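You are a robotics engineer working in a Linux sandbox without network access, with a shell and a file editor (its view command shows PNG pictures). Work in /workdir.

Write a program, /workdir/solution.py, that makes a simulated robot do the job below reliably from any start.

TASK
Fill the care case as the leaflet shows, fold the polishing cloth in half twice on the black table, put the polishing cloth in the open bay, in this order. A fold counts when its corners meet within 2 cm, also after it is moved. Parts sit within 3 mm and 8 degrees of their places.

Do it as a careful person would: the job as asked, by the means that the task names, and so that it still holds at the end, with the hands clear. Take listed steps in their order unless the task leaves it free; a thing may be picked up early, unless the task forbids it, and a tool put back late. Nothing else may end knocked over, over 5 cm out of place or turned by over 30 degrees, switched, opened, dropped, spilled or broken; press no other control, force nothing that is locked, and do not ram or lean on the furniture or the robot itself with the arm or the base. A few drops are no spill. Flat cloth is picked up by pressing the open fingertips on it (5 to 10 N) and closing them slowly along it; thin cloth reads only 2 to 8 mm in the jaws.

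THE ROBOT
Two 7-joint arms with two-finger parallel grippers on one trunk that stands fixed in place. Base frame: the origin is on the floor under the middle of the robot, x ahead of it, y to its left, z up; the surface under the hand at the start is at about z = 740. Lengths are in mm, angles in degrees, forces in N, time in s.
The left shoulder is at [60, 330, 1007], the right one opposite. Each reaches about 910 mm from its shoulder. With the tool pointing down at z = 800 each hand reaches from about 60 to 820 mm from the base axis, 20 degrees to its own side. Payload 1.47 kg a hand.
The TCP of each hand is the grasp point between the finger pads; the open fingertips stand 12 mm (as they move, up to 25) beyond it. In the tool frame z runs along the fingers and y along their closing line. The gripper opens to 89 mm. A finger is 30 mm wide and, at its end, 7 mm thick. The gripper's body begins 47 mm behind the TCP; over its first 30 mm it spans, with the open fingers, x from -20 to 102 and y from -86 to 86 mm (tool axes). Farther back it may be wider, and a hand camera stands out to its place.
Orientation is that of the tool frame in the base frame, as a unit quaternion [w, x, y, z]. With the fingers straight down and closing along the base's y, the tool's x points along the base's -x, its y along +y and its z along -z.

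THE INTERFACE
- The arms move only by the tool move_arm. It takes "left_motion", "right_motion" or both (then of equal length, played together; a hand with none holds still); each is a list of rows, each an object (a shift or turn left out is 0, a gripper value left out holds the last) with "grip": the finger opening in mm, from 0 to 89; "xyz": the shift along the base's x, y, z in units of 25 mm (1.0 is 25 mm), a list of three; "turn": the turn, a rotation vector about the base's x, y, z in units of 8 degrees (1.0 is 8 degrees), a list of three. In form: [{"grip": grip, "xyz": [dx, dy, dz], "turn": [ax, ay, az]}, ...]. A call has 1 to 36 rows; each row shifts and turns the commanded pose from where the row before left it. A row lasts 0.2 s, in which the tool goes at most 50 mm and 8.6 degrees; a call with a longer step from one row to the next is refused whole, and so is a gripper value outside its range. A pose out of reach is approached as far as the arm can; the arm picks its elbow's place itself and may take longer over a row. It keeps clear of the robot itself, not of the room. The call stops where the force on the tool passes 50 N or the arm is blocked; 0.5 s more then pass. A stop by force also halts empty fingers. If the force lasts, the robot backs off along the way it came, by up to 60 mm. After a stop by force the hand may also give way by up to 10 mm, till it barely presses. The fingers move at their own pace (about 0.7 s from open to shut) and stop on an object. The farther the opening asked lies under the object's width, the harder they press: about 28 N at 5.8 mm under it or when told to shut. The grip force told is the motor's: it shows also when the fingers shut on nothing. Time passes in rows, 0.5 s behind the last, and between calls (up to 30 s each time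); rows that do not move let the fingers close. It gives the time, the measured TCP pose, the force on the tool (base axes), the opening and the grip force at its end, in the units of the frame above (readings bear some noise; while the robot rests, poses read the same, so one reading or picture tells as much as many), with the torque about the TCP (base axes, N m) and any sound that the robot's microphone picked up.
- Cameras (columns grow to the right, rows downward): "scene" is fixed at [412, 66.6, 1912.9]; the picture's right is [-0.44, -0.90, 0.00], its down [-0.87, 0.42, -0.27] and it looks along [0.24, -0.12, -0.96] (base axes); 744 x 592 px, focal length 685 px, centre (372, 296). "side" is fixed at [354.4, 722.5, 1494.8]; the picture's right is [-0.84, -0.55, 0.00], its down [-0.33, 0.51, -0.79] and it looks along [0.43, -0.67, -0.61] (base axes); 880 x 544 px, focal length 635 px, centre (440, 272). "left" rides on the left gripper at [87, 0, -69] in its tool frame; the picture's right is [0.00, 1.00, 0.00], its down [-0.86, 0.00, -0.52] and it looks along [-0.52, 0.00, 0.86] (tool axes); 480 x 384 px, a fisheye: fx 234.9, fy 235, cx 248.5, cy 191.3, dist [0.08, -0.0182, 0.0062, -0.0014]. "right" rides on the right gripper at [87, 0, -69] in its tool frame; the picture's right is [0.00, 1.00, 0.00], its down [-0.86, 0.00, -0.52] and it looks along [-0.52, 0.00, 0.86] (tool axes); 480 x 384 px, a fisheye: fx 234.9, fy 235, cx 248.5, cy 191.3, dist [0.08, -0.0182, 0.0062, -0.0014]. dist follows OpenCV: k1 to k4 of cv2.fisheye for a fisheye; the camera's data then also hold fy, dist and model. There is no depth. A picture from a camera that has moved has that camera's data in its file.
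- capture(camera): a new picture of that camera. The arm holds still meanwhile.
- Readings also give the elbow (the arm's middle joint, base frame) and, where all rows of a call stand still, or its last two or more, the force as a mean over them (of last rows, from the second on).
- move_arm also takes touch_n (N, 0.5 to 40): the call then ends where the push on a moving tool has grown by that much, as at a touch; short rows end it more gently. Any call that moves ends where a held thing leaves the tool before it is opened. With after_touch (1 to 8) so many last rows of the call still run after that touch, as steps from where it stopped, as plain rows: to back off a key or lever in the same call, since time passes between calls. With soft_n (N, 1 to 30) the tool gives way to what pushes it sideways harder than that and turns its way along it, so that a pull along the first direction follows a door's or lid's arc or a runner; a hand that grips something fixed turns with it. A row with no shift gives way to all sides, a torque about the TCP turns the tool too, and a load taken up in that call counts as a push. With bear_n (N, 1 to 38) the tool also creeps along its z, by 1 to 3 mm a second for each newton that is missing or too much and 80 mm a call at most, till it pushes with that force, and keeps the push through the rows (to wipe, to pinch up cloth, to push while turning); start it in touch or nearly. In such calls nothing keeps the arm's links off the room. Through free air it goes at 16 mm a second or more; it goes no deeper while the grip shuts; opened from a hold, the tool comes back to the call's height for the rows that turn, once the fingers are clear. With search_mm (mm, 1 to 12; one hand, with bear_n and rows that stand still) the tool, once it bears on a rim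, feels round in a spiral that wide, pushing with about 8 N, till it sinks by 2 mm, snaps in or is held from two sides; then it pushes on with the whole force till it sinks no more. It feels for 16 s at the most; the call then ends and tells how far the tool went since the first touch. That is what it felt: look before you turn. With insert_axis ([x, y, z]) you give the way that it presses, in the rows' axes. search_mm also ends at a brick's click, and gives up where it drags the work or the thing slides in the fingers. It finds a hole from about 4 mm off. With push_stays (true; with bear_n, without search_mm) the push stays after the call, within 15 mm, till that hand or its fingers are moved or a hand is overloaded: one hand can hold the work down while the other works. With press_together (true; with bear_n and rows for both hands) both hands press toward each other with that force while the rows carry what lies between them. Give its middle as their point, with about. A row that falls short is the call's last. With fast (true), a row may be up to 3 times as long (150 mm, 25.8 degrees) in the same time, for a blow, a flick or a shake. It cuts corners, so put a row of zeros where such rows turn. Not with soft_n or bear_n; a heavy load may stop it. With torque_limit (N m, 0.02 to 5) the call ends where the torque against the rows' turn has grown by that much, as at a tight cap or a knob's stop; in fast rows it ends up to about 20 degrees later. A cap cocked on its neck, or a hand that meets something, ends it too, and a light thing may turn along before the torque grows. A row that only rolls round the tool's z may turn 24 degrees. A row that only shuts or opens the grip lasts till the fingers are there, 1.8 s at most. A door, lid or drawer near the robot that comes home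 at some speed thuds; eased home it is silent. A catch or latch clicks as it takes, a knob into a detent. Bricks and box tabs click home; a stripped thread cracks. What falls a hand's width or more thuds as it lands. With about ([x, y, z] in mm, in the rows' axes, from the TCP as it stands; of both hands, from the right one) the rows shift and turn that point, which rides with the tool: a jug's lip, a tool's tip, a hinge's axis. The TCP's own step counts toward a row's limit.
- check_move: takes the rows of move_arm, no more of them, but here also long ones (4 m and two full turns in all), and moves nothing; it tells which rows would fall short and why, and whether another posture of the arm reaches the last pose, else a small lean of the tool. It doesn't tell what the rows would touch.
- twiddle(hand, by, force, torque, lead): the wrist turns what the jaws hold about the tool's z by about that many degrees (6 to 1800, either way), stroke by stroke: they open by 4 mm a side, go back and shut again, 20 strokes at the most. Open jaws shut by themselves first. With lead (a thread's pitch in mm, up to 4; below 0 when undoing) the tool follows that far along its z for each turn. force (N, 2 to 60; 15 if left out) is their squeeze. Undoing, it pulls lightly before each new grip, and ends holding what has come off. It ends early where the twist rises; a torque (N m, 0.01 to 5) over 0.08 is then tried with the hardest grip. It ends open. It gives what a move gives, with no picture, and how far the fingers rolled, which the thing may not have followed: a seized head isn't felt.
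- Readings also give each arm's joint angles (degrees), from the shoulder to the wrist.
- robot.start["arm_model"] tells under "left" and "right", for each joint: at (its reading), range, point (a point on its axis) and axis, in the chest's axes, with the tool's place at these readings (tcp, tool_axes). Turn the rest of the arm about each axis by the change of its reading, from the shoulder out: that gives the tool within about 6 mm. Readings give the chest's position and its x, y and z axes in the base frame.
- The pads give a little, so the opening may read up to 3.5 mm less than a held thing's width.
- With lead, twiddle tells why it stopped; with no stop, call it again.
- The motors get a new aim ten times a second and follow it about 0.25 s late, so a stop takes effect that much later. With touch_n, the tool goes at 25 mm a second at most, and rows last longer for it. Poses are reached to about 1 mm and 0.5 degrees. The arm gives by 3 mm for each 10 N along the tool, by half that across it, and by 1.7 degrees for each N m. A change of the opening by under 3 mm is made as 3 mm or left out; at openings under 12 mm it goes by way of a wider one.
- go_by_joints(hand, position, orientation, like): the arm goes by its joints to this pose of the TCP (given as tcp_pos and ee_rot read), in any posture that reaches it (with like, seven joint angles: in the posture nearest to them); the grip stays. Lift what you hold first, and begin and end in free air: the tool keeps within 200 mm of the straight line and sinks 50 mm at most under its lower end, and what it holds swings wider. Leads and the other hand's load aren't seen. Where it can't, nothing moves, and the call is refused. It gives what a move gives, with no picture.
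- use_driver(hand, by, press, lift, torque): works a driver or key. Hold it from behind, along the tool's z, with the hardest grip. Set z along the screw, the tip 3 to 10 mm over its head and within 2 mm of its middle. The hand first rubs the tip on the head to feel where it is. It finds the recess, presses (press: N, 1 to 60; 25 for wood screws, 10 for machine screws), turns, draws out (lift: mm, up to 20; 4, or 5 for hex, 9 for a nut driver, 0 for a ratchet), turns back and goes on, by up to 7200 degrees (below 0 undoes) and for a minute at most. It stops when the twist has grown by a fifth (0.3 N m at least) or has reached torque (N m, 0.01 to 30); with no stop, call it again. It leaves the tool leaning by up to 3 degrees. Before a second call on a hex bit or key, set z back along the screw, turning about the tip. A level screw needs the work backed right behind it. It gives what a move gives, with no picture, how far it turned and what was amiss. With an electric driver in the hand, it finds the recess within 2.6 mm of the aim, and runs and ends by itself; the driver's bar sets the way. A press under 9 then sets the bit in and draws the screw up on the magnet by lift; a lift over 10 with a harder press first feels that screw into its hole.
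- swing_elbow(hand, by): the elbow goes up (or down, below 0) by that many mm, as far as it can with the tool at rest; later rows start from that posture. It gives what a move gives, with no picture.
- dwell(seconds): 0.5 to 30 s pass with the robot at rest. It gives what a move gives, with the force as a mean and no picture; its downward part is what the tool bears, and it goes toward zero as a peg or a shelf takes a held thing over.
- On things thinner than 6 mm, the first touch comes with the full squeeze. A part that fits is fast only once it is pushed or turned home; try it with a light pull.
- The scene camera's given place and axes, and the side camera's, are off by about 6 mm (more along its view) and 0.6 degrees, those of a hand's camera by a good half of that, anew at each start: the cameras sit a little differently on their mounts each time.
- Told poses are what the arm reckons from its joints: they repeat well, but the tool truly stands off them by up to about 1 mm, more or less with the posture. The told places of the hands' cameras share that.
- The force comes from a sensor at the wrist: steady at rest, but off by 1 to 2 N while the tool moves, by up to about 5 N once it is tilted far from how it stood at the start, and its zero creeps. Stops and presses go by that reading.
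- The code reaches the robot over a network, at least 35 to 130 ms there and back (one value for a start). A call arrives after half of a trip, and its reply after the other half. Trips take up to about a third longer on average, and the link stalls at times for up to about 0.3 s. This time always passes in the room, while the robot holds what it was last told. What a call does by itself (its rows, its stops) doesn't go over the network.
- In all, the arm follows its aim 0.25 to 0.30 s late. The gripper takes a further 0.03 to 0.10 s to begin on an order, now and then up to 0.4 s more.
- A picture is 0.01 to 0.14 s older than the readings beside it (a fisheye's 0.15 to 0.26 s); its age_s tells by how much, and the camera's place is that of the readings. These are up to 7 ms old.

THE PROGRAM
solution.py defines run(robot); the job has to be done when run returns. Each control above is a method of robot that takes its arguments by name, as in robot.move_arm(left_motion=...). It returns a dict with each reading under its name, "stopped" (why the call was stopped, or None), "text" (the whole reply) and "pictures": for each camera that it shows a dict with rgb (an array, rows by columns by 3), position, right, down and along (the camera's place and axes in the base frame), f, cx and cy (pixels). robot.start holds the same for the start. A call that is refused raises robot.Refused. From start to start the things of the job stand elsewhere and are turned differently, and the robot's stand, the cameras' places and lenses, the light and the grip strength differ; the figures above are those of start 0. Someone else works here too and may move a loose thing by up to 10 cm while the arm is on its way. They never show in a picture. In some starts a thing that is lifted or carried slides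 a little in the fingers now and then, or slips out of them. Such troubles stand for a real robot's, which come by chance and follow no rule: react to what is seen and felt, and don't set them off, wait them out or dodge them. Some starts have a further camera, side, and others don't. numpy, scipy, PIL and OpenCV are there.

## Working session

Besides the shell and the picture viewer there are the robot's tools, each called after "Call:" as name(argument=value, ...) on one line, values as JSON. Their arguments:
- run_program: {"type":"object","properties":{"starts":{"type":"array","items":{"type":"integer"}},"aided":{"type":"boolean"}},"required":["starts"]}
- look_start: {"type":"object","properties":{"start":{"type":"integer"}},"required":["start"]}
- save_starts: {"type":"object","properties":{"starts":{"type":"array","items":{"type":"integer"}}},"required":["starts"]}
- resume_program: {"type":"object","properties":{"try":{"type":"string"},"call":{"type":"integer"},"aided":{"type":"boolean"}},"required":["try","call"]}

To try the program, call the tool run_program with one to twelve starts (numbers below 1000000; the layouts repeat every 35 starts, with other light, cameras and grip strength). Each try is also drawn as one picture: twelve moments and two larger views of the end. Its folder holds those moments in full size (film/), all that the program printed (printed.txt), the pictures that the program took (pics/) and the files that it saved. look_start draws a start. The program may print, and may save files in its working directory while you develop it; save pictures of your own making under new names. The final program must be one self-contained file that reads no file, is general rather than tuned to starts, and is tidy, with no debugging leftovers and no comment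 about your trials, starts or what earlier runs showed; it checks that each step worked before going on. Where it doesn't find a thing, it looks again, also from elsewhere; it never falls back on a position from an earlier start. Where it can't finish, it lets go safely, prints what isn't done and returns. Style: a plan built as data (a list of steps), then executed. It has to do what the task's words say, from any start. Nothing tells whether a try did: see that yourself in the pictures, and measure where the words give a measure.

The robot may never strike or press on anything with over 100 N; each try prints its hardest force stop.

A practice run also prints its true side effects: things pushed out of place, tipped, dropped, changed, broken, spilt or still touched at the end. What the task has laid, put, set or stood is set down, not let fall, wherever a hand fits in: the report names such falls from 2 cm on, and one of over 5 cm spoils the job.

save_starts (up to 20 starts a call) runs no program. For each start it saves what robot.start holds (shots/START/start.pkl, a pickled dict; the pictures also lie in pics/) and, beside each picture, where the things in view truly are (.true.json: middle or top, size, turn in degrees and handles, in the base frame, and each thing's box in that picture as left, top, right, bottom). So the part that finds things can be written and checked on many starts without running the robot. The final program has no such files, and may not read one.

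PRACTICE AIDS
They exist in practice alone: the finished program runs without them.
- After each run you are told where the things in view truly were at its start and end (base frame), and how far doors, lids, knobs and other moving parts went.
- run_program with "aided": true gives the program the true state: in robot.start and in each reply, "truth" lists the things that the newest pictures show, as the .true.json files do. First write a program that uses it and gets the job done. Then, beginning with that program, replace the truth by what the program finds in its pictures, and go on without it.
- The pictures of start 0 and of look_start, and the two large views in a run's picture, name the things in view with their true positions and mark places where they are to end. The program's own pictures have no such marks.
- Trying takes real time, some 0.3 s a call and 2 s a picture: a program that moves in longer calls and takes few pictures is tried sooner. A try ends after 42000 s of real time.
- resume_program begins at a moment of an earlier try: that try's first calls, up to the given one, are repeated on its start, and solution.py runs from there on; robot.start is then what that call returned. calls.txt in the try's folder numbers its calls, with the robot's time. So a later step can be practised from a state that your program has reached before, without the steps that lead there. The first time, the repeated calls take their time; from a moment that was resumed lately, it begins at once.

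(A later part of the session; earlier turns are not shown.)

```bash
cd /workdir; cat src/d_bench.py src/g_plan.py exp/lib.py exp/e9.py
```

```text
# ---------------------------------------------------------------- the work place

INSERT_MIDDLE = np.array([0.0, 100.0, INSERT_Z])
CLEAR_Z = 865.0


def rim_points(case):
    """Points along the upper edges of the case's walls and of the divider."""
    edges = [np.linspace([-CASE_HALF[0], y], [CASE_HALF[0], y], 50) for y in DIVIDER_Y + np.array([-0.5, 0.5]) * CASE_WALL]
    for half in (CASE_HALF, CASE_HALF - CASE_WALL):
        corners = half * [[1, 1], [-1, 1], [-1, -1], [1, -1], [1, 1]]
        edges += [np.linspace(a, b, 70) for a, b in itertools.pairwise(corners)]
    return case.to_room(at(np.concatenate(edges), RIM_Z))


def heap_points(outline):
    """Points over a heap of cloth with this outline, which rises toward its middle."""
    if outline is None:
        return np.zeros((0, 3))
    grid = Grid(box_around(outline)[0].xy, 320.0, 10.0)
    inside = cv2.fillPoly(np.zeros(grid.shape, np.uint8), [np.round(grid.pixel(outline)).astype(np.int32)], 1)
    depth = cv2.distanceTransform(inside, cv2.DIST_L2, 3) * grid.cell
    return at(grid.xy, TABLE_Z + np.minimum(1.3 * depth, 58.0))[inside > 0]


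class Bench:
    """The robot at the table: what it knows of the room, and ways for the hands that keep clear of it."""

    def __init__(self, robot):
        self.body = Body(robot)
        self.room = None
        self.things = {}
        self.seated = []
        self.scene_error = np.zeros(3)

    @property
    def missing(self):
        return [part for part in PARTS if part not in self.seated]

    def overlook(self):
        self.body.park()
        view = self.body.look("scene")
        view.pos -= self.scene_error
        return view

    def find_case(self):
        """Find the case, and with it how the right hand's camera truly sits on its mount."""
        body = self.body
        view = self.overlook()
        room = find_room(view)
        room.case = rough = find_case(view, room)
        if rough is None:
            raise Trouble("the case is not in view")
        body.mount["right"] = np.zeros(6)
        target = rough.to_room(INSERT_MIDDLE)
        views = [body.look_from("right", body.viewpoint("right", target, 270.0))]
        near = slide_to_insert(views[0], rough)
        target = near.to_room(INSERT_MIDDLE)
        for turn, distance in ((100.0, 240.0), (0.0, 215.0), (-100.0, 240.0)):
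            views.append(body.look_from("right", body.viewpoint("right", target, distance,
                                                                body.outward("right", target) + turn)))
        case, mount, seen = fit_case(views, near, self.missing, calibrate=True)
        if seen < 0.35:
            raise Trouble("the case's edges do not fit its pictures")
        shift = case.xy - rough.xy
        room.near += shift[0]
        room.leaflet = room.leaflet and Frame(room.leaflet.xy + shift, room.leaflet.yaw)
        self.scene_error -= at(shift, 0.0)
        body.mount["right"], self.room = mount, room
        self.note_case(case)

    def note_case(self, case):
        self.room.case, self.things["case"] = case, rim_points(case)
        for part in self.seated:
            self.things[part] = part.seated(case).to_room(part.skin)

    def follow_case(self, view, least_shift=0.0):
        """Fit the case in a picture of the right hand's; false if it is no longer about where it was."""
        before = self.room.case
        case, _, seen = fit_case([view], before, self.missing)
        if seen > 0.25 and norm(case.to_room(INSERT_MIDDLE) - before.to_room(INSERT_MIDDLE)) >= least_shift:
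            self.note_case(case)
        return seen > 0.25

    def check_case(self):
        """Look at the case with the empty right hand, as it slides easily."""
        pose = self.body.viewpoint("right", self.room.case.to_room(INSERT_MIDDLE), 240.0)
        self.fly("right", pose, OPEN, rest=1)
        if not self.follow_case(self.body.look("right")):
            self.find_case()

    def clearance(self, pose, gap, but=()):
        """How near a hand at this pose comes to the leaflet or to any thing on the table."""
        points = np.concatenate([p for name, p in self.things.items() if name not in but])
        return min(hand_clearance(pose, gap, points), self.room.off_leaflet(hand_points(pose, gap)).min() - 15.0)

    def stances(self, hand, tip, yaws, gap, most_lean=30):
        """The poses that set both fingertips down about a place, the least awkward first.

        The hand leans only about its closing line, so that both fingers stay equally low.
        """
        out = self.body.outward(hand, tip)
        choices = sorted((rank * 4.0 + abs(lean) + abs(wrap(yaw - out)) / 40.0, out + wrap(yaw - out), lean)
                         for rank, yaw in yaws for lean in range(-most_lean, most_lean + 1, 3))
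        for _, yaw, lean in choices:
            pose = Pose.by_tip(tip, yaw, lean * heading(yaw), gap).raised(15.0 * np.sin(np.radians(abs(lean))))
            if (self.body.reaches(hand, pose) and self.body.spans(hand, pose.raised(25.0))
                    and self.clearance(pose, gap) > 3.0):
                yield pose

    def is_clear(self, way, gap):
        return all(self.clearance(a.toward(b, share), gap) > 8.0 for a, b in itertools.pairwise(way)
                   for share in np.linspace(0.05, 0.95, 16))

    def fly(self, hand, pose, gap, rest=0):
        """Take an empty hand to a pose above the things; by way of a safe height unless it is close by."""
        body = self.body
        here = body.aim[hand]
        way = [pose]
        if norm(here.pos[:2] - pose.pos[:2]) > 60.0 or not self.is_clear([here, pose], OPEN):
            start, end = (body.lifted(hand, p, max(CLEAR_Z - p.tip()[2], 0.0)) for p in (here, pose))
            ways = [[start, start.toward(end, 0.5).shifted([-bow, 0.0, 0.0]), end] for bow in (0.0, 70.0, 140.0)]
            way = next((w for w in ways if self.is_clear(w, OPEN)), ways[0]) + way
        body.move({hand: way}, grip=gap, rest=rest)

    def approach(self, poses, gap, height=CLEAR_Z):
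        """Bring the hands over these poses at a safe height, then straight down to just above them."""
        body = self.body
        body.rise(poses, height)
        body.move({h: [body.lifted(h, p, height - p.tip()[2]), p.raised(25.0)] for h, p in poses.items()}, grip=gap)
        body.move({h: p.raised(4.0) for h, p in poses.items()}, speed=80.0)
        for hand, pose in poses.items():
            body.trim(hand, pose.raised(4.0), 1.5)


# ---------------------------------------------------------------- the plan

@dataclass(frozen=True)
class Step:
    """Work is done until the check holds, so many times at most. Failing that, the plan goes back to an earlier step."""
    name: str
    work: callable
    check: callable
    tries: int
    let_go: callable
    back_to: str = None


def make_plan(robot):
    bench = Bench(robot)
    kit, cloth = Kit(bench), Cloth(bench)
    return bench, [
        Step("find the case", bench.find_case, lambda: bench.room is not None, 3, kit.let_go),
        Step("find the parts", kit.take_stock, lambda: bool(kit.places), 2, kit.let_go),
        *(Step(f"seat the {part.name}", partial(kit.advance, part), partial(kit.is_seated, part), 12, kit.let_go)
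          for part in PARTS)]


def attempt(action, step):
    """The action's result; after a trouble the hands let go, and the result is false."""
    try:
        return action()
    except Trouble as trouble:
        print(f"{step.name}: {trouble}")
    for _ in range(2):
        try:
            step.let_go()
            break
        except Trouble as trouble:
            print(f"{step.name}, letting go: {trouble}")
    return False


def carry_out(step):
    for _ in range(step.tries):
        if attempt(step.check, step):
            return True
        attempt(step.work, step)
    return attempt(step.check, step)


def execute(plan, returns=3):
    """Carry out the steps in their order. Returns those that are not done."""
    names, i = [step.name for step in plan], 0
    while i < len(plan):
        if carry_out(plan[i]):
            i += 1
        elif plan[i].back_to and returns:
            i, returns = names.index(plan[i].back_to), returns - 1
        else:
            break
    return names[i:]


def run(robot):
    bench, plan = make_plan(robot)
    left_over = execute(plan)
    bench.body.park()
    print("Not done: " + "; ".join(left_over) if left_over else "All done.")

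import time, sys, os, pickle, traceback, json
LOG=open('log.txt','w'); T0=time.time()
START=int(os.getcwd().split('start')[-1].split('_')[0]) if 'start' in os.getcwd() else 0
def log(*a): print(*a,file=LOG,flush=True)
def r0(a,n=0): return np.round(np.asarray(a,float),n).astype(int if n==0 else float).tolist()
_Body=Body
class Body(_Body):
    k=0
    def T(s,name): return [t for t in s.truth if t['name']==name][0]
    def __init__(s,robot):
        if 'arm_model' not in robot.start:
            robot.start['arm_model']={h:{'point':[np.array([60.,SIDE[h]*330,0])]} for h in HANDS}
        super().__init__(robot); s.truth=robot.start.get('truth',[]); s.verbose=True
    def note(s,r):
        if 'truth' in r: s.truth=list({t['name']:t for t in s.truth+r['truth']}.values())
    def corners(s): return np.array(s.T('polishing cloth')['own_corners'])
    def cl(s):
        try: t=s.T('polishing cloth'); return f"{r0(t['own_corners'])} {t['lies_open']}"
        except Exception: return ''
    def send(s,rows,**kw):
        st=super().send(rows,**kw); n=s.now; s.note(n)
        extra=[l for l in n['text'].split('\n') if not l.startswith(('left_','right_','time','chest')) and 'allow a turn' not in l]
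        who=[f.name for f in traceback.extract_stack()[:-1] if f.name not in('move','set_grip','_play','<genexpr>','g','press','rub','carry_both')][-1]
        log(f"  [{n['time']:.1f} r{time.time()-T0:.0f}] {who}",*[f"{h[0]} {r0(n[h+'_tcp_pos'],1)} y{s.measured(h).yaw:.0f} l{norm(s.measured(h).lean):.0f} F{n[h+'_force']} g{n[h+'_finger_gap']} J{r0(n[h+'_joint angles'])}".replace(', ',',') for h in rows],' '.join(extra)[:170],s.cl() if s.verbose else '')
        return st
    def look(s,camera,tag=''):
        r=s.robot.capture(camera=camera); s.note(r); s.k+=1
        p=r['pictures'][camera]
        tag=tag or [f.name for f in traceback.extract_stack()[:-1] if f.name not in('look_from','g')][-1]
        os.makedirs('obs',exist_ok=True)
        pickle.dump(dict(pic={k:v for k,v in p.items() if k!='rgb'},file=sorted(f for f in os.listdir('pics') if f.endswith(camera+'.png'))[-1],cam=camera,tag=tag,truth=s.truth,now={k:v for k,v in s.now.items() if k not in('pictures','truth','text','arm_model')},mount=s.mount.get(camera)),open(f'obs/{s.k:03d}.pkl','wb'))
        log(f'  pic {s.k} {camera} {tag}')
        v=View(p)
        return v.remounted(s.mount[camera]) if camera in HANDS else v
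def yaw_for(B,h,xy,close_dir,prefer=None):
    if prefer is None: prefer=B.outward(h,xy)
    return prefer+wrap(bearing(close_dir)+90-prefer,180)
def home(h): return Pose(np.array([400.,SIDE[h]*450,960.]),SIDE[h]*20)
SIZES={'groove wash bottle':(34,98),'stylus drops vial':(22,60),'bubble level':(42,32),'singles adapter':(38,38),'tip putty pot':(28,40),'groove brush':(26,38)}
def clear_parts(B,ylim=400):
    tb=B.T('black table')['top']; h='left'; lim=ylim
    spots=[np.array([tb[0]-325+k*70,tb[1]+y]) for y in (600,520) for k in range(4)]
    for n,(d,ht) in list(SIZES.items())*2:
        try: t=B.T(n)
        except IndexError: continue
        if t['centre'][1]>lim or t['centre'][2]<740: continue
        if t.get('tilt',0)>20: ht=30
        yaw=yaw_for(B,h,t['centre'],across(heading(t['yaw']))) if 'brush' in n else B.outward(h,t['centre'])
        g=B.reaching(h,at(t['centre'],740+max(ht-45,8)),yaw,d)
        try:
            B.move({h:[B.reaching(h,g.tip()+[0,0,110],yaw),g]},speed=240,grip=d+25); B.set_grip(h,[d-6])
            free=[p for p in spots if all(norm(p-u['centre'][:2])>62 for u in B.truth if u['name'] in SIZES)]
            q=replace(g,pos=at(free[0],g.pos[2]+2))
            B.move({h:[B.reaching(h,g.tip()+[0,0,110],yaw),q.at_height(880),q]},speed=240)
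        except Trouble as e: log('clear',n,e)
        B.set_grip(h,[d+20]); B.move({h:B.reaching(h,at(B.aim[h].pos,880),B.aim[h].yaw)},speed=240); B.look('scene','cleared')
TN=['groove wash bottle','stylus drops vial','bubble level','singles adapter','tip putty pot','groove brush']
def wrapm(cls,name,after):
    f=getattr(cls,name)
    def g(s,*a,**k):
        r=f(s,*a,**k); after(s,r,*a); return r
    g.__name__=name; setattr(cls,name,g)
_print=print
def log(*a): _print(*a,file=LOG,flush=True)
def print(*a): log('SAYS',*a)
_run=globals().get('run')
def run(robot):
    try: experiment(Body(robot)) if 'experiment' in globals() else _run(robot)
    except Exception: log('ERROR',traceback.format_exc()); _print('ERROR')
def spread_(B):
    c=B.corners(); return r0([norm(c[i]-c[j]) for i,j in ((0,1),(1,2),(2,3),(3,0),(0,2),(1,3))])
def which(B,k):
    if k is None: return None
    d=np.linalg.norm(B.corners()[:,:2]-k.xy,axis=1); return f"c{d.argmin()}/{d.min():.0f}/s{k.score:.2f}"
def wrapm(cls,name,after):
    f=getattr(cls,name)
    def g(s,*a,**k):
        r=f(s,*a,**k); after(s,r,*a); return r
    g.__name__=name; setattr(cls,name,g)
wrapm(Cloth,'choose_corners',lambda s,r:log('CHOSE',which(s.body,r[0]),which(s.body,r[1])))
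wrapm(Cloth,'find_second',lambda s,r,*a:log('SECOND',which(s.body,r)))
wrapm(Cloth,'pinch',lambda s,r,p,*a:log('PINCH',[(s.body.gap(h),round(p[h].yaw),round(norm(p[h].lean))) for h in p]))
wrapm(Cloth,'hang_and_lay',lambda s,r,t:log('LAY',s.smoothings[0],r0(norm(s.held_at[0]-s.held_at[1])),r0(list(t.values()))))
wrapm(Cloth,'smooth',lambda s,r,t:log('SMOOTH'))
wrapm(Cloth,'survey',lambda s,r,*a:log('SEEN',r0(r.sides),round(r.cover,2),'true',spread_(s.body),s.body.T('polishing cloth')['lies_open']))
STARTS=[1,4,5,7,6,8,12,20,13,16,17,0]
def attempt(C,f):
    try: f(); return True
    except Trouble as e: log('TROUBLE',e); C.let_go(); return False
def experiment(B):
    global CORNER_YAWS,OVER_EDGE,BACK_UP
    k=STARTS.index(START)
    if k%2: CORNER_YAWS=[(0,90.),(0,-90.),(1,70.),(1,-70.),(1,110.),(1,-110.),(4,0.),(4,180.)]; BACK_UP=True
    OVER_EDGE=(k//2+k)%2==0
    log('VAR along' if k%2 else 'VAR across','edge' if OVER_EDGE else 'shallow')
    W=Bench.__new__(Bench); W.body=B; W.things={}
    W.find_case(); c=B.T('care case'); log('CASE',r0(W.room.case.xy-c['centre'][:2],1),r0(wrap(W.room.case.yaw-c['yaw']),1),'near',r0(W.room.near-B.T('black table')['top'][0]+355),r0(B.mount['right'],2))
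    B.park(); B.look('scene'); B.verbose=False; clear_parts(B,Cloth(W).middle[1]+250); B.verbose=True
    C=Cloth(W)
    for i in range(9):
        if C.lies_flat(): break
        attempt(C,C.open_out)
    else: log('NOT FLAT'); return
    log('FLAT after',i)
    if not attempt(C,C.fold): return
    log('HALVED',C.lies_halved()); attempt(C,C.turn); log('TURNED',C.lies_lengthwise())
    if not attempt(C,C.fold): return
    log('QUARTERED',C.lies_quartered())
    attempt(C,C.stow); log('INBAY',C.lies_in_bay()); B.park(); B.look('side','end')
```

```bash
cd /workdir; cat src/c_sight.py; cat tools/mock.py tools/t_cloth.py tools/common.py tools/show.py
```

```text
# ---------------------------------------------------------------- seeing the room

TABLE_Z, FLOOR_Z, INSERT_Z, RIM_Z = 740.0, 748.0, 766.0, 780.0
CASE_HALF = np.array([108.0, 166.0])
CASE_WALL, DIVIDER_Y, BAY_Y, POCKET_PLAY = 8.0, 40.0, -61.0, 0.6
LEAFLET_HALF, LEAFLET_HEIGHT, LEAFLET_DEPTH = 220.0, 265.0, 195.0


@dataclass(frozen=True)
class Frame:
    """A place on the table and the bearing of its own x axis."""
    xy: np.ndarray
    yaw: float

    @property
    def axes(self):
        return np.array([heading(self.yaw), heading(self.yaw + 90.0)])

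    def to_room(self, local):
        local = np.asarray(local, float)
        return np.concatenate([self.xy + local[..., :2] @ self.axes, local[..., 2:]], -1)

    def to_local(self, points):
        points = np.asarray(points, float)
        return np.concatenate([(points[..., :2] - self.xy) @ self.axes.T, points[..., 2:]], -1)

    def outside(self, points, half):
        """How far points lie outside a rectangle about this frame; below zero inside it."""
        beyond = np.abs(self.to_local(points)[..., :2]) - half
        return np.linalg.norm(np.maximum(beyond, 0.0), axis=-1) + np.minimum(beyond.max(-1), 0.0)


@dataclass
class Room:
    """The table's edges, the foot line of the standing leaflet, and the case."""
    near: float
    right: float
    left: float
    leaflet: Frame = None
    case: Frame = None

    def grid(self, cell):
        return Grid([self.near + 300.0, (self.left + self.right) / 2], np.array([340.0, 660.0]), cell)

    def inside(self, xy):
        """How far points are from the nearest of the table's near and side edges."""
        return np.minimum(xy[..., 0] - self.near, np.minimum(xy[..., 1] - self.right, self.left - xy[..., 1]))

    def off_leaflet(self, points):
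        """How far points are from the leaflet, whose face leans back from its foot."""
        if self.leaflet is None:
            return np.full(points.shape[:-1], 999.0)
        deep, side, z = np.moveaxis(self.leaflet.to_local(points), -1, 0)
        front = (z - TABLE_Z) * LEAFLET_DEPTH / 2 / LEAFLET_HEIGHT - deep
        return np.max([front, np.abs(side) - LEAFLET_HALF, z - TABLE_Z - LEAFLET_HEIGHT], 0)

    def free(self, xy, margin=0.0):
        """Where the bare table top is."""
        return ((self.inside(xy) > margin) & (self.case.outside(xy, CASE_HALF) > margin)
                & (self.off_leaflet(at(xy, TABLE_Z)) > margin))

    def support(self, xy, part):
        """The height of what a part at this place rests on."""
        local = self.case.to_local(xy)
        if self.case.outside(xy, CASE_HALF) > 0.0:
            return TABLE_Z
        return FLOOR_Z if local[1] < DIVIDER_Y or norm(local - part.pocket) < 4.0 else INSERT_Z


def tinted(view):
    """The picture in multiples of the table's colour, which takes out the light and the camera's cast."""
    colours = view.sample(at(Grid([620.0, 0.0], np.array([300.0, 640.0]), 8.0).xy, TABLE_Z)).reshape(-1, 3)
    dull = (colours[:, 1] > 20) & (colours[:, 1] < 110) & (colours[:, 0] < 1.3 * colours[:, 1])
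    table = np.median(colours[dull], 0) if dull.sum() > 50 else [54.0, 49.0, 42.0]
    return (view.rgb / table).astype(np.float32)


def colour_masks(colours):
    red, green, blue = np.moveaxis(cv2.GaussianBlur(colours, (0, 0), 0.8) + 0.02, -1, 0)
    ruddy, warm = red / green, green / blue
    return {"table": (green > 0.45) & (green < 1.6) & (ruddy < 1.15) & (warm < 1.2),
            "paper": (green > 1.7) & (ruddy < 1.18) & (warm < 1.3),
            "wood": (green > 0.8) & (ruddy > 1.18) & (ruddy < 1.56) & (warm > 1.3),
            "insert": (red > 0.6) & (ruddy > 1.5) & (warm < 1.35),
            "cloth": (red > 1.0) & (ruddy > 1.56) & (warm > 1.45)}


def disc(radius):
    return cv2.getStructuringElement(cv2.MORPH_ELLIPSE, (2 * int(radius) + 1,) * 2)


def outlines(mask, grid, close=0.0, trim=0.0):
    """The outer outlines of a mask's patches in the room, counterclockwise and largest first."""
    mask = cv2.morphologyEx(mask.astype(np.uint8), cv2.MORPH_CLOSE, disc(close / grid.cell))
    mask = cv2.morphologyEx(mask, cv2.MORPH_OPEN, disc(trim / grid.cell))
    found = cv2.findContours(mask, cv2.RETR_EXTERNAL, cv2.CHAIN_APPROX_NONE)[0]
    return [grid.place(c[:, 0]) for c in sorted(found, key=cv2.contourArea, reverse=True)]


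def area(outline):
    return cv2.contourArea(outline.astype(np.float32))


def box_around(outline):
    """The smallest rectangle around an outline, as a frame and its half sizes."""
    centre, size, yaw = cv2.minAreaRect(outline.astype(np.float32))
    return Frame(np.array(centre), yaw), np.array(size) / 2


def find_room(view):
    """The table and the leaflet, as seen by a camera that overlooks them."""
    grid = Grid([600.0, 0.0], np.array([520.0, 840.0]), 4.0)
    masks = colour_masks(view.sample(at(grid.xy, TABLE_Z), tinted(view)))
    steps = (masks["table"][:-4] & masks["wood"][4:]).sum(1) * (grid.xy[2:-2, 0, 0] < 560.0)
    near = grid.xy[np.argmax(ndimage.uniform_filter1d(steps, 3)) + 2, 0, 0]
    tops = outlines(masks["table"] & (grid.xy[..., 0] > near), grid, close=8.0, trim=12.0)
    if steps.max() * grid.cell < 300.0 or not tops:
        raise Trouble("the table's edge is not in view")
    sides = np.concatenate([top[:, 1] for top in tops if area(top) >= 0.1 * area(tops[0])])
    return Room(near, sides.min(), sides.max(), find_leaflet(masks["paper"], grid, near))


def find_leaflet(paper, grid, near):
    """The middle of the line at which the leaflet's paper rises from the table, or None."""
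    paper = cv2.morphologyEx(cv2.morphologyEx(paper.astype(np.uint8), cv2.MORPH_CLOSE, disc(2)), cv2.MORPH_OPEN, disc(6))
    starts = grid.xy[:-1][(paper[:-1] > paper[1:])]
    starts = starts[(starts[:, 0] > near + 300.0) & (starts[:, 0] < near + 620.0)]
    lines = [(yaw, starts[np.abs((starts - start) @ heading(yaw)) < 6.0]) for yaw in range(-24, 25) for start in starts[::8]]
    yaw, foot = max(lines, key=lambda line: len(line[1]), default=(0.0, []))
    if len(foot) * grid.cell < 200.0:
        return None
    middle = np.median(foot, 0)
    foot = foot[np.linalg.norm(foot - middle, axis=1) < 1.2 * LEAFLET_HALF]
    return Frame((foot[np.argmin(foot[:, 1])] + foot[np.argmax(foot[:, 1])]) / 2, float(yaw))


def find_case(view, room):
    """Roughly where the case is; its y axis points from the open bay to the red insert."""
    grid = Grid([room.near + 330.0, 0.0], np.array([330.0, 800.0]), 3.0)
    masks = colour_masks(view.sample(at(grid.xy, RIM_Z), tinted(view)))
    on_table = (room.inside(grid.xy) > 20.0) & (room.off_leaflet(at(grid.xy, TABLE_Z)) > -20.0)
    for outline in outlines((masks["wood"] | masks["insert"]) & on_table, grid, close=6.0, trim=9.0)[:3]:
        frame, half = box_around(outline)
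        frame = Frame(frame.xy, frame.yaw + 90.0 * (half[0] > half[1]))
        insert = frame.to_local(grid.xy[masks["insert"] & (frame.outside(grid.xy, CASE_HALF) < 0.0)])
        if np.abs(np.sort(half) - CASE_HALF).max() < 16.0 and len(insert) > 300:
            return Frame(frame.xy, wrap(frame.yaw + 180.0 * (np.median(insert[:, 1]) < 0.0)))
    return None


def edge_pixels(view, image, points, normals, reach):
    """Along each normal, the pixel where the image rises most steeply, and how steeply."""
    offsets = np.linspace(-1.3 * reach, 1.3 * reach, 41)
    probes = points[:, None] + normals[:, None] * offsets[:, None]
    slopes = ndimage.gaussian_filter1d(view.sample(probes, image), 0.5 / (offsets[1] - offsets[0]) + 0.5, order=1)
    best = np.argmax(slopes[:, 4:-4], 1) + 4
    rows = np.arange(len(points))
    return view.project(probes[rows, best]), slopes[rows, best] / (offsets[1] - offsets[0])


def case_edges(parts):
    """Points on the edges of the rim and of these parts' pockets, with normals toward the wood or the insert."""
    ways = [heading(a) for a in range(0, 360, 90)]
    edges = []

    def straight(centre, half, z, inward, kind):
        for way in ways:
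            for share in np.linspace(-0.85, 0.85, 12):
                xy = centre + half * (way + share * across(way))
                edges.append([*xy, z, *(-way if inward else way), 0.0, kind])

    inner = CASE_HALF - CASE_WALL
    low = DIVIDER_Y + CASE_WALL / 2
    straight(np.zeros(2), CASE_HALF - 0.4, RIM_Z, True, 0)
    straight(np.array([0.0, (inner[1] + low) / 2]), np.array([inner[0], (inner[1] - low) / 2]) - 0.2, RIM_Z, False, 0)
    for part in parts:
        half = part.half + POCKET_PLAY
        if part.long:
            straight(part.pocket, half, INSERT_Z, False, 1)
        else:
            edges += [[*(part.pocket + half * heading(a)), INSERT_Z, *heading(a), 0.0, 1] for a in range(0, 360, 15)]
    edges = np.array(edges)
    return edges[:, :3], edges[:, 3:6], edges[:, 6] > 0


def slide_to_insert(view, case):
    """The case's frame, shifted to where its red insert shows in a near picture."""
    grid = Grid([0.0, 100.0], np.array([170.0, 130.0]), 2.0)
    red = colour_masks(view.sample(case.to_room(at(grid.xy, INSERT_Z + 6.0)), tinted(view)))["insert"]
    cover = cv2.boxFilter(red.astype(np.float32), -1, (57, 99), borderType=cv2.BORDER_CONSTANT)
    best = grid.xy[cover >= 0.99 * cover.max()].mean(0)
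    return Frame(case.to_room(best - [0.0, 101.0]), case.yaw)


def fit_case(views, case, missing, calibrate=False):
    """Fit the case's edges in hand pictures. Returns its frame, the camera's true mounting and the share seen."""
    points, normals, on_insert = case_edges(missing)
    pictures = [tinted(view) for view in views]
    looseness = np.array([3.0] * 3 + [0.35] * 3) * (1.0 if calibrate else 1e-3)

    def placed(state):
        frame = Frame(state[:2], state[2])
        return frame.to_room(points), at(normals[:, :2] @ frame.axes, 0.0)

    def misses(state, seen, spread):
        spots, ways = placed(state)
        off = np.concatenate([((view.remounted(state[3:]).on_level(pixels, spots[:, 2:]) - spots) * ways).sum(1)[clear]
                              for view, (pixels, clear) in zip(views, seen)])
        return np.concatenate([np.arctan(off / spread / 2.0) * 2.0 * spread, state[3:] / looseness])

    state = np.concatenate([case.xy, [case.yaw], np.zeros(6)])
    for reach in (10.0, 7.0, 4.0, 2.0, 2.0):
        seen = []
        for view, colours in zip(views, pictures):
            wood, red = (edge_pixels(view.remounted(state[3:]), image, *placed(state), reach)
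                         for image in (colours[..., 1].copy(), colours[..., 0] - colours[..., 1]))
            seen.append((np.where(on_insert[:, None], red[0], wood[0]), np.where(on_insert, red[1] > 0.04, wood[1] > 0.1)))
        fit = least_squares(misses, state, args=(seen, reach / 5.0))
        state = fit.x
    return Frame(state[:2], state[2]), state[3:], np.sum(np.abs(fit.fun[:-6]) < 0.6) / len(points) / len(views)


def find_cloth(view, room, level=TABLE_Z + 3.0, cell=1.0):
    """The outline of the cloth, and whether all of it is in the picture."""
    grid = room.grid(cell)
    colours = view.sample(at(grid.xy, level), tinted(view))
    on_table = room.inside(grid.xy) > 4.0
    patches = outlines(colour_masks(colours)["cloth"] & on_table, grid, close=3.0, trim=2.0)
    if not patches or area(patches[0]) < 4000.0:
        return None, False
    surely = np.zeros(grid.shape, np.uint8)
    cv2.fillPoly(surely, [np.round(grid.pixel(patches[0])).astype(np.int32)], 1)
    redness = colours[..., 0] - colours[..., 2]
    reach = disc(3.0 / cell + 1)
    fringe = (cv2.dilate(surely, reach) > 0) & (redness > np.maximum(0.5 * cv2.dilate(redness, reach), 0.4))
    outline = outlines(fringe | (cv2.erode(surely, reach) > 0), grid, close=2.0)[0]
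    return outline, bool(view.shows(at(outline, level)).all())


@dataclass(frozen=True)
class Corner:
    """A point of the cloth's outline, the way it points, and how much it looks like one of the cloth's own corners."""
    xy: np.ndarray
    out: np.ndarray
    score: float
    along: int


def evenly(outline):
    """The outline, smoothed, with a point on each millimetre."""
    ring = ndimage.gaussian_filter1d(outline, 1.5, axis=0, mode="wrap")
    ring = np.vstack([ring, ring[:1]])
    gone = np.concatenate([[0.0], np.cumsum(np.linalg.norm(np.diff(ring, axis=0), axis=1))])
    return np.stack([np.interp(np.arange(gone[-1]), gone, ring[:, k]) for k in (0, 1)], -1)


def fitted_line(points):
    middle = points.mean(0)
    way = np.linalg.svd(points - middle, full_matrices=False)[2][0]
    return middle, way * np.sign(way @ (points[-1] - points[0]))


def cloth_corners(view, outline):
    """The outline's points; an own corner is square and sharp, has straight edges and lies in one even layer."""
    ring = evenly(outline)
    shade = np.log(cv2.GaussianBlur(tinted(view)[..., :2].sum(-1), (0, 0), 0.7) + 0.1)
    back, on = ring - np.roll(ring, 14, 0), np.roll(ring, -14, 0) - ring
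    bend = np.degrees(np.arctan2(back[:, 0] * on[:, 1] - back[:, 1] * on[:, 0], (back * on).sum(1)))
    corners = []
    for i in np.flatnonzero((bend == ndimage.maximum_filter1d(bend, 25, mode="wrap")) & (bend > 30.0)):
        sides = [np.take(ring, i + way * np.arange(5, 330), 0, mode="wrap") for way in (-1, 1)]
        lines = [fitted_line(side[:26]) for side in sides]
        angle = np.degrees(np.arccos(np.clip(lines[0][1] @ lines[1][1], -1.0, 1.0)))
        if not 20.0 < angle < 150.0:
            continue
        strays = [np.abs((side - p) @ across(way)) > 2.0 + 0.08 * np.arange(len(side)) for side, (p, way) in zip(sides, lines)]
        runs = tuple(5.0 + np.argmax(np.append(stray, True)) for stray in strays)
        tip = np.linalg.solve([across(way) for _, way in lines], [p @ across(way) for p, way in lines])
        wedge = tip + np.stack(np.meshgrid(*[np.arange(5.0, 50.0, 2.0)] * 2), -1) @ np.array([way for _, way in lines])
        within = np.add.outer(*[np.arange(5.0, 50.0, 2.0)] * 2) < 62.0
        shades = view.sample(at(wedge, TABLE_Z + 3.0), shade)[within]
        blunt, uneven = norm(tip - ring[i]), np.subtract(*np.percentile(shades, [97, 3]))
        score = (max(np.exp(-((angle - 90.0) / 25.0) ** 2), 0.35 * (angle < 90.0)) * np.prod(np.minimum(runs, 80.0) / 80.0) ** 0.6
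                 * np.exp(-max(blunt - 3.5, 0.0) / 4.0) * np.exp(-max(uneven - 0.1, 0.0) / 0.35))
        corners.append(Corner(ring[i] + unit(tip - ring[i]) * min(blunt, 2.0), -unit(lines[0][1] + lines[1][1]), score, i))
    return sorted((c for c in corners if view.shows(at(c.xy, TABLE_Z))), key=lambda corner: -corner.score)
import sys; sys.path.insert(0,'/workdir/tools')
from common import *
import traceback, json
from scipy.spatial.transform import Rotation as R
A=np.array
class Mock:
    class Refused(Exception): pass
    def __init__(s,S,n):
        s.S=S; s.start=load(n); s.now={k:v for k,v in s.start.items() if k!='pictures'}; s.T=truth(n); s.poly=None; s.bench=None; s.warn={}; s.t=0; s.held=2.5; s.but=()
        s.p={h:A(s.now[h+'_tcp_pos'],float) for h in S.HANDS}; s.r={h:R.from_quat(np.roll(s.now[h+'_ee_rot'],-1)) for h in S.HANDS}; s.yaw=None
    def w(s,what,v):
        who=[f.name for f in traceback.extract_stack() if 'src/' in f.filename and f.name not in('move','_play','send','<genexpr>','carry','carry_both','press','rise','approach','rub','set_grip')][-1:]; who=who[0] if who else 'carry'
        k=(what,who); s.warn[k]=max(s.warn.get(k,-1e9),round(float(v)))
    def move_arm(s,left_motion=None,right_motion=None,**o):
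        S=s.S; rows={h:m for h,m in zip(S.HANDS,(left_motion,right_motion)) if m}; n=len(next(iter(rows.values()))); assert 1<=n<=36 and all(len(m)==n for m in rows.values()),n
        stopped=None; B=s.bench.body
        if s.yaw is None: s.yaw={h:B.aim[h].yaw for h in S.HANDS}
        for i in range(n):
            for h,m in rows.items():
                d=A(m[i].get('xyz',[0,0,0]))*25; t=A(m[i].get('turn',[0,0,0]))*8; k=3 if o.get('fast') else 1
                if np.linalg.norm(d)>50*k or np.linalg.norm(t)>8.6*k: s.w('ROW too long',max(np.linalg.norm(d),np.linalg.norm(t)))
                s.p[h]=s.p[h]+d; s.r[h]=R.from_rotvec(t,degrees=True)*s.r[h]
                if 'grip' in m[i]: assert 0<=m[i]['grip']<=89; s.now[h+"_finger_gap"]=max(m[i]["grip"],s.held*("bear_n" in o and m[0]["grip"]>20))
            P={h:S.Pose.of(s.p[h],s.r[h],s.yaw[h]) for h in S.HANDS}; s.yaw={h:P[h].yaw for h in P}
            for h in rows:
                st=B.stretch(h,P[h]); g=s.now[h+'_finger_gap']
                if st>640 or st<200: s.w(h+' stretch',st)
                if abs(P[h].yaw-B.outward(h,P[h].pos))>170: s.w(h+' roll',abs(P[h].yaw-B.outward(h,P[h].pos)))
                if s.bench.room and s.bench.clearance(P[h],g,s.but)<0: s.w(h+' hits',-s.bench.clearance(P[h],g,s.but)); os.environ.get('V') and print('hit',h,P[h].pos.round(),round(P[h].yaw),P[h].lean.round())
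                if P[h].tip(g)[2]<736: s.w(h+' low',740-P[h].tip(g)[2])
            if not B.apart(P,s.now['left_finger_gap']): s.w('close',1); os.environ.get('V') and print('close',[(P[h].pos.round(),round(P[h].yaw),P[h].lean.round()) for h in P])
            s.t+=.2
            if 'touch_n' in o and s.touch(P): stopped='as much as was asked'; break
        s.t+=.6
        for h in S.HANDS: s.now[h+'_tcp_pos']=s.p[h].tolist(); s.now[h+'_ee_rot']=np.roll(s.r[h].as_quat(),1).tolist()
        return {**s.now,'stopped':stopped,'text':'','time':s.t}
    def go_by_joints(s,**k): raise s.Refused()
    def touch(s,P): return np.linalg.norm(P['left'].tip()-P['right'].tip())>258
    def capture(s,camera):
        p=dict(s.start['pictures'][camera]); S=s.S
        if camera!='scene':
            M=s.r[camera].as_matrix(); p.update(position=s.p[camera]+M@[87,0,-69],right=M@[0,1,0],down=M@[-.857,0,-.515],along=M@[-.515,0,.857])
        v=S.View(p); H,W=v.rgb.shape[:2]; im=np.zeros((H,W,3),np.uint8)+A([54,49,42],np.uint8)
        ring=np.concatenate([np.linspace(a,b,30) for a,b in zip(s.poly,np.roll(s.poly,-1,0))])
        cv2.fillPoly(im,[(v.project(S.at(ring,743))*16).astype(np.int32)],(190,100,45),cv2.LINE_AA,4); p['rgb']=im
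        return {'pictures':{camera:p}}
def bench(S,n):
    M=Mock(S,n); W=S.Bench(M); M.bench=W; T=M.T; tb=T['black table']['top']; c=T['care case']
    W.room=None; room=S.find_room(S.View(M.start['pictures']['scene'])); room.near=tb[0]-355; room.case=S.Frame(A(c['centre'][:2]),c['yaw'])
    W.things['case']=S.rim_points(room.case); W.room=room
    return M,W
from mock import *
S=src()
def rect(c,h,yaw): return S.Frame(A(c,float),yaw).to_room(A([[-1,1],[1,1],[1,-1],[-1,-1]])*h)
for n in (map(int,sys.argv[1:]) if sys.argv[1:] else range(35)):
    M,W=bench(S,n); C=S.Cloth(W); S.OVER_EDGE=n%2; S.BACK_UP=n%2
    if n%2: S.CORNER_YAWS=[(0,90.),(0,-90.),(1,70.),(1,-70.),(1,110.),(1,-110.),(4,0.),(4,180.)]
    else: S.CORNER_YAWS=[(0, 0.0), (1, 180.0), (1, 20.0), (1, -20.0), (4, 90.0), (4, -90.0)]
    W.things['bottle']=W.room.case.to_room(A([[-70+17*np.cos(a),130+17*np.sin(a),z] for a in np.arange(0,6.3,.5) for z in range(780,847,11)]))
    out=[]
    def step(name,f):
        try: r=f(); out.append(f'{name}={r}') if r is not None and r is not True and not isinstance(r,np.bool_) or r==False else 0
        except S.Trouble as e: out.append(f'{name}:{e}'); C.let_go()
    c=A(M.T['polishing cloth']['own_corners'])[:,:2]; m=A(M.T['polishing cloth']['centre'][:2])
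    M.poly=A([c[2],c[2]+[-60,60],m+[30,130],m+[-40,130],c[3]+[55,55],c[3],c[3]+[70,-70],c[2]+[-60,-60]])
    step('look',lambda:C.lies_flat() or None); step('heap',C.open_out); ways=C.smoothings[:1]
    M.poly=rect(C.middle+[-10,0],A([140,150]),3); C.held_at=list(M.poly[1:3]); C.smoothings=[1]
    step('look',lambda:C.lies_flat() or None); step('smooth',C.open_out); step('look',lambda:C.lies_flat() or None); step('relay',C.open_out); ways+=C.smoothings[:1]
    step('look',lambda:C.lies_flat() or None); step('smooth',C.open_out)
    step('trail',lambda:C.trail(0) and None); step('letgo',C.let_go)
    M.poly=rect(C.middle+[10,0],S.CLOTH/2,4); step('flat',C.lies_flat); step('fold1',C.fold)
    M.poly=rect(C.middle+[10,0],S.CLOTH/[4,2]-1.5,2); step('halved',C.lies_halved); step('turn',C.turn)
    M.poly=rect(C.middle+[10,0],S.CLOTH[::-1]/[2,4]-1.5,-4); step('long',C.lies_lengthwise); step('fold2',C.fold)
    M.poly=rect(C.middle+[10,0],S.CLOTH/4-1.5,2); step('quart',C.lies_quartered); step('stow',C.stow)
    M.poly=rect(W.room.case.to_room([0,-61]),S.CLOTH/4,W.room.case.yaw); step('inbay',C.lies_in_bay)
    print(n,W.room.near,C.middle.round(),ways,out,{f'{a}@{b}':v for (a,b),v in M.warn.items()},flush=True)
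import pickle, json, glob, os, numpy as np, cv2
def load(s): return pickle.load(open(f'/workdir/shots/{s}/start.pkl','rb'))
def truth(s):
    out={}
    for f in sorted(glob.glob(f'/workdir/shots/{s}/pics/*.true.json')):
        for t in json.load(open(f))['things']: out.setdefault(t['name'],t)
    return out
def save(name,rgb): cv2.imwrite('/workdir/view/'+name,np.ascontiguousarray(rgb[...,::-1]))
def tile(ims,n):
    h=max(i.shape[0] for i in ims); w=max(i.shape[1] for i in ims)
    r=(len(ims)+n-1)//n
    o=np.zeros((r*h,n*w,3),np.uint8)
    for k,i in enumerate(ims): o[k//n*h:k//n*h+i.shape[0],k%n*w:k%n*w+i.shape[1]]=i
    return o
def label(im,t):
    im=np.ascontiguousarray(im).copy(); cv2.putText(im,str(t),(5,22),0,0.7,(255,255,0),2); return im
def pics(run,pat='*'):
    return sorted(f for f in glob.glob(f'/workdir/runs/{run}/pics/{pat}.png'))
def rd(f): return cv2.imread(f)[...,::-1].copy()
def pic(f):
    p=json.load(open(f[:-4]+'.json')); p['rgb']=rd(f); return p
def zoom(im,k): return cv2.resize(im,None,fx=k,fy=k,interpolation=cv2.INTER_CUBIC if k>1 else cv2.INTER_AREA)
def nm(f): return os.path.basename(f)[:-4]
def obs(run):
    out=[]
    for f in sorted(glob.glob(f'/workdir/runs/{run}/obs/*.pkl')):
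        o=pickle.load(open(f,'rb')); o['pic']['rgb']=rd(f'/workdir/runs/{run}/pics/'+o['file']); o['k']=int(f[-7:-4]); o['run']=run
        o['T']={t['name']:t for t in o['truth']}; out.append(o)
    return out
def runs(n): return sorted((os.path.basename(p) for p in glob.glob(f'/workdir/runs/{n:03d}_*')),key=lambda r:int(r.split('start')[1].split('_')[0]))
def src(*names):
    import types,sys
    m=types.ModuleType('S'); sys.modules['S']=m
    for f in sorted(glob.glob('/workdir/src/*.py')):
        if not names or os.path.basename(f)[0] in names: exec(compile(open(f).read(),f,'exec'),m.__dict__)
    return m
def top(S,o,half=220,cell=1.0,z=743,centre=None,mark=True,gamma=.8):
    v=S.View(o['pic']); c=o['T'].get('polishing cloth')
    if o.get('mount') is not None: v=v.remounted(o['mount'])
    g=S.Grid(centre if centre is not None else c['centre'],half,cell)
    im=v.sample(S.at(g.xy,z)); im=((im/255.)**gamma*255).astype(np.uint8)
    if mark and c:
        for i,p in enumerate(c['own_corners']):
            u=g.pixel(v.on_level(v.project(p),z)).astype(int); cv2.circle(im,tuple(u.tolist()),4,(0,255,255),1); cv2.putText(im,str(i),tuple((u+5).tolist()),0,.4,(0,255,255))
    return label(im,f"{o['run'].split('start')[1]}:{o['k']} {o['tag']}")
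import sys; sys.path.insert(0,'/workdir/tools')
from common import *
S=src('a')
def cropc(o,half=190,size=400):
    v=S.View(o['pic']); im=o['pic']['rgb']
    if o['cam'] in('left','right'): im=im[:, 48:432]; return label(cv2.resize(im,(size,size)),f"{o['k']} {o['tag']}")
    c=np.array(o['T']['polishing cloth']['centre']); p=v.project(c); k=v.focal[0]/np.linalg.norm(c-v.pos)*half
    M=np.array([[size/2/k,0,size/2-p[0]*size/2/k],[0,size/2/k,size/2-p[1]*size/2/k]])
    return label(((cv2.warpAffine(im,M,(size,size),flags=cv2.INTER_CUBIC)/255.)**.8*255).astype(np.uint8),f"{o['run'].split('start')[1]}:{o['k']} {o['tag']}")
if __name__=='__main__':
    n=int(sys.argv[1]); sel=sys.argv[2:] ; ims=[]
    for r in runs(n):
        for o in obs(r):
            if not sel or o['tag'] in sel or o['cam']+':'+o['tag'] in sel: ims.append(cropc(o,size=int(os.environ.get('SZ',400)),half=int(os.environ.get('HALF',190))))
    save('a.png',tile(ims,int(os.environ.get('N',3))))
```

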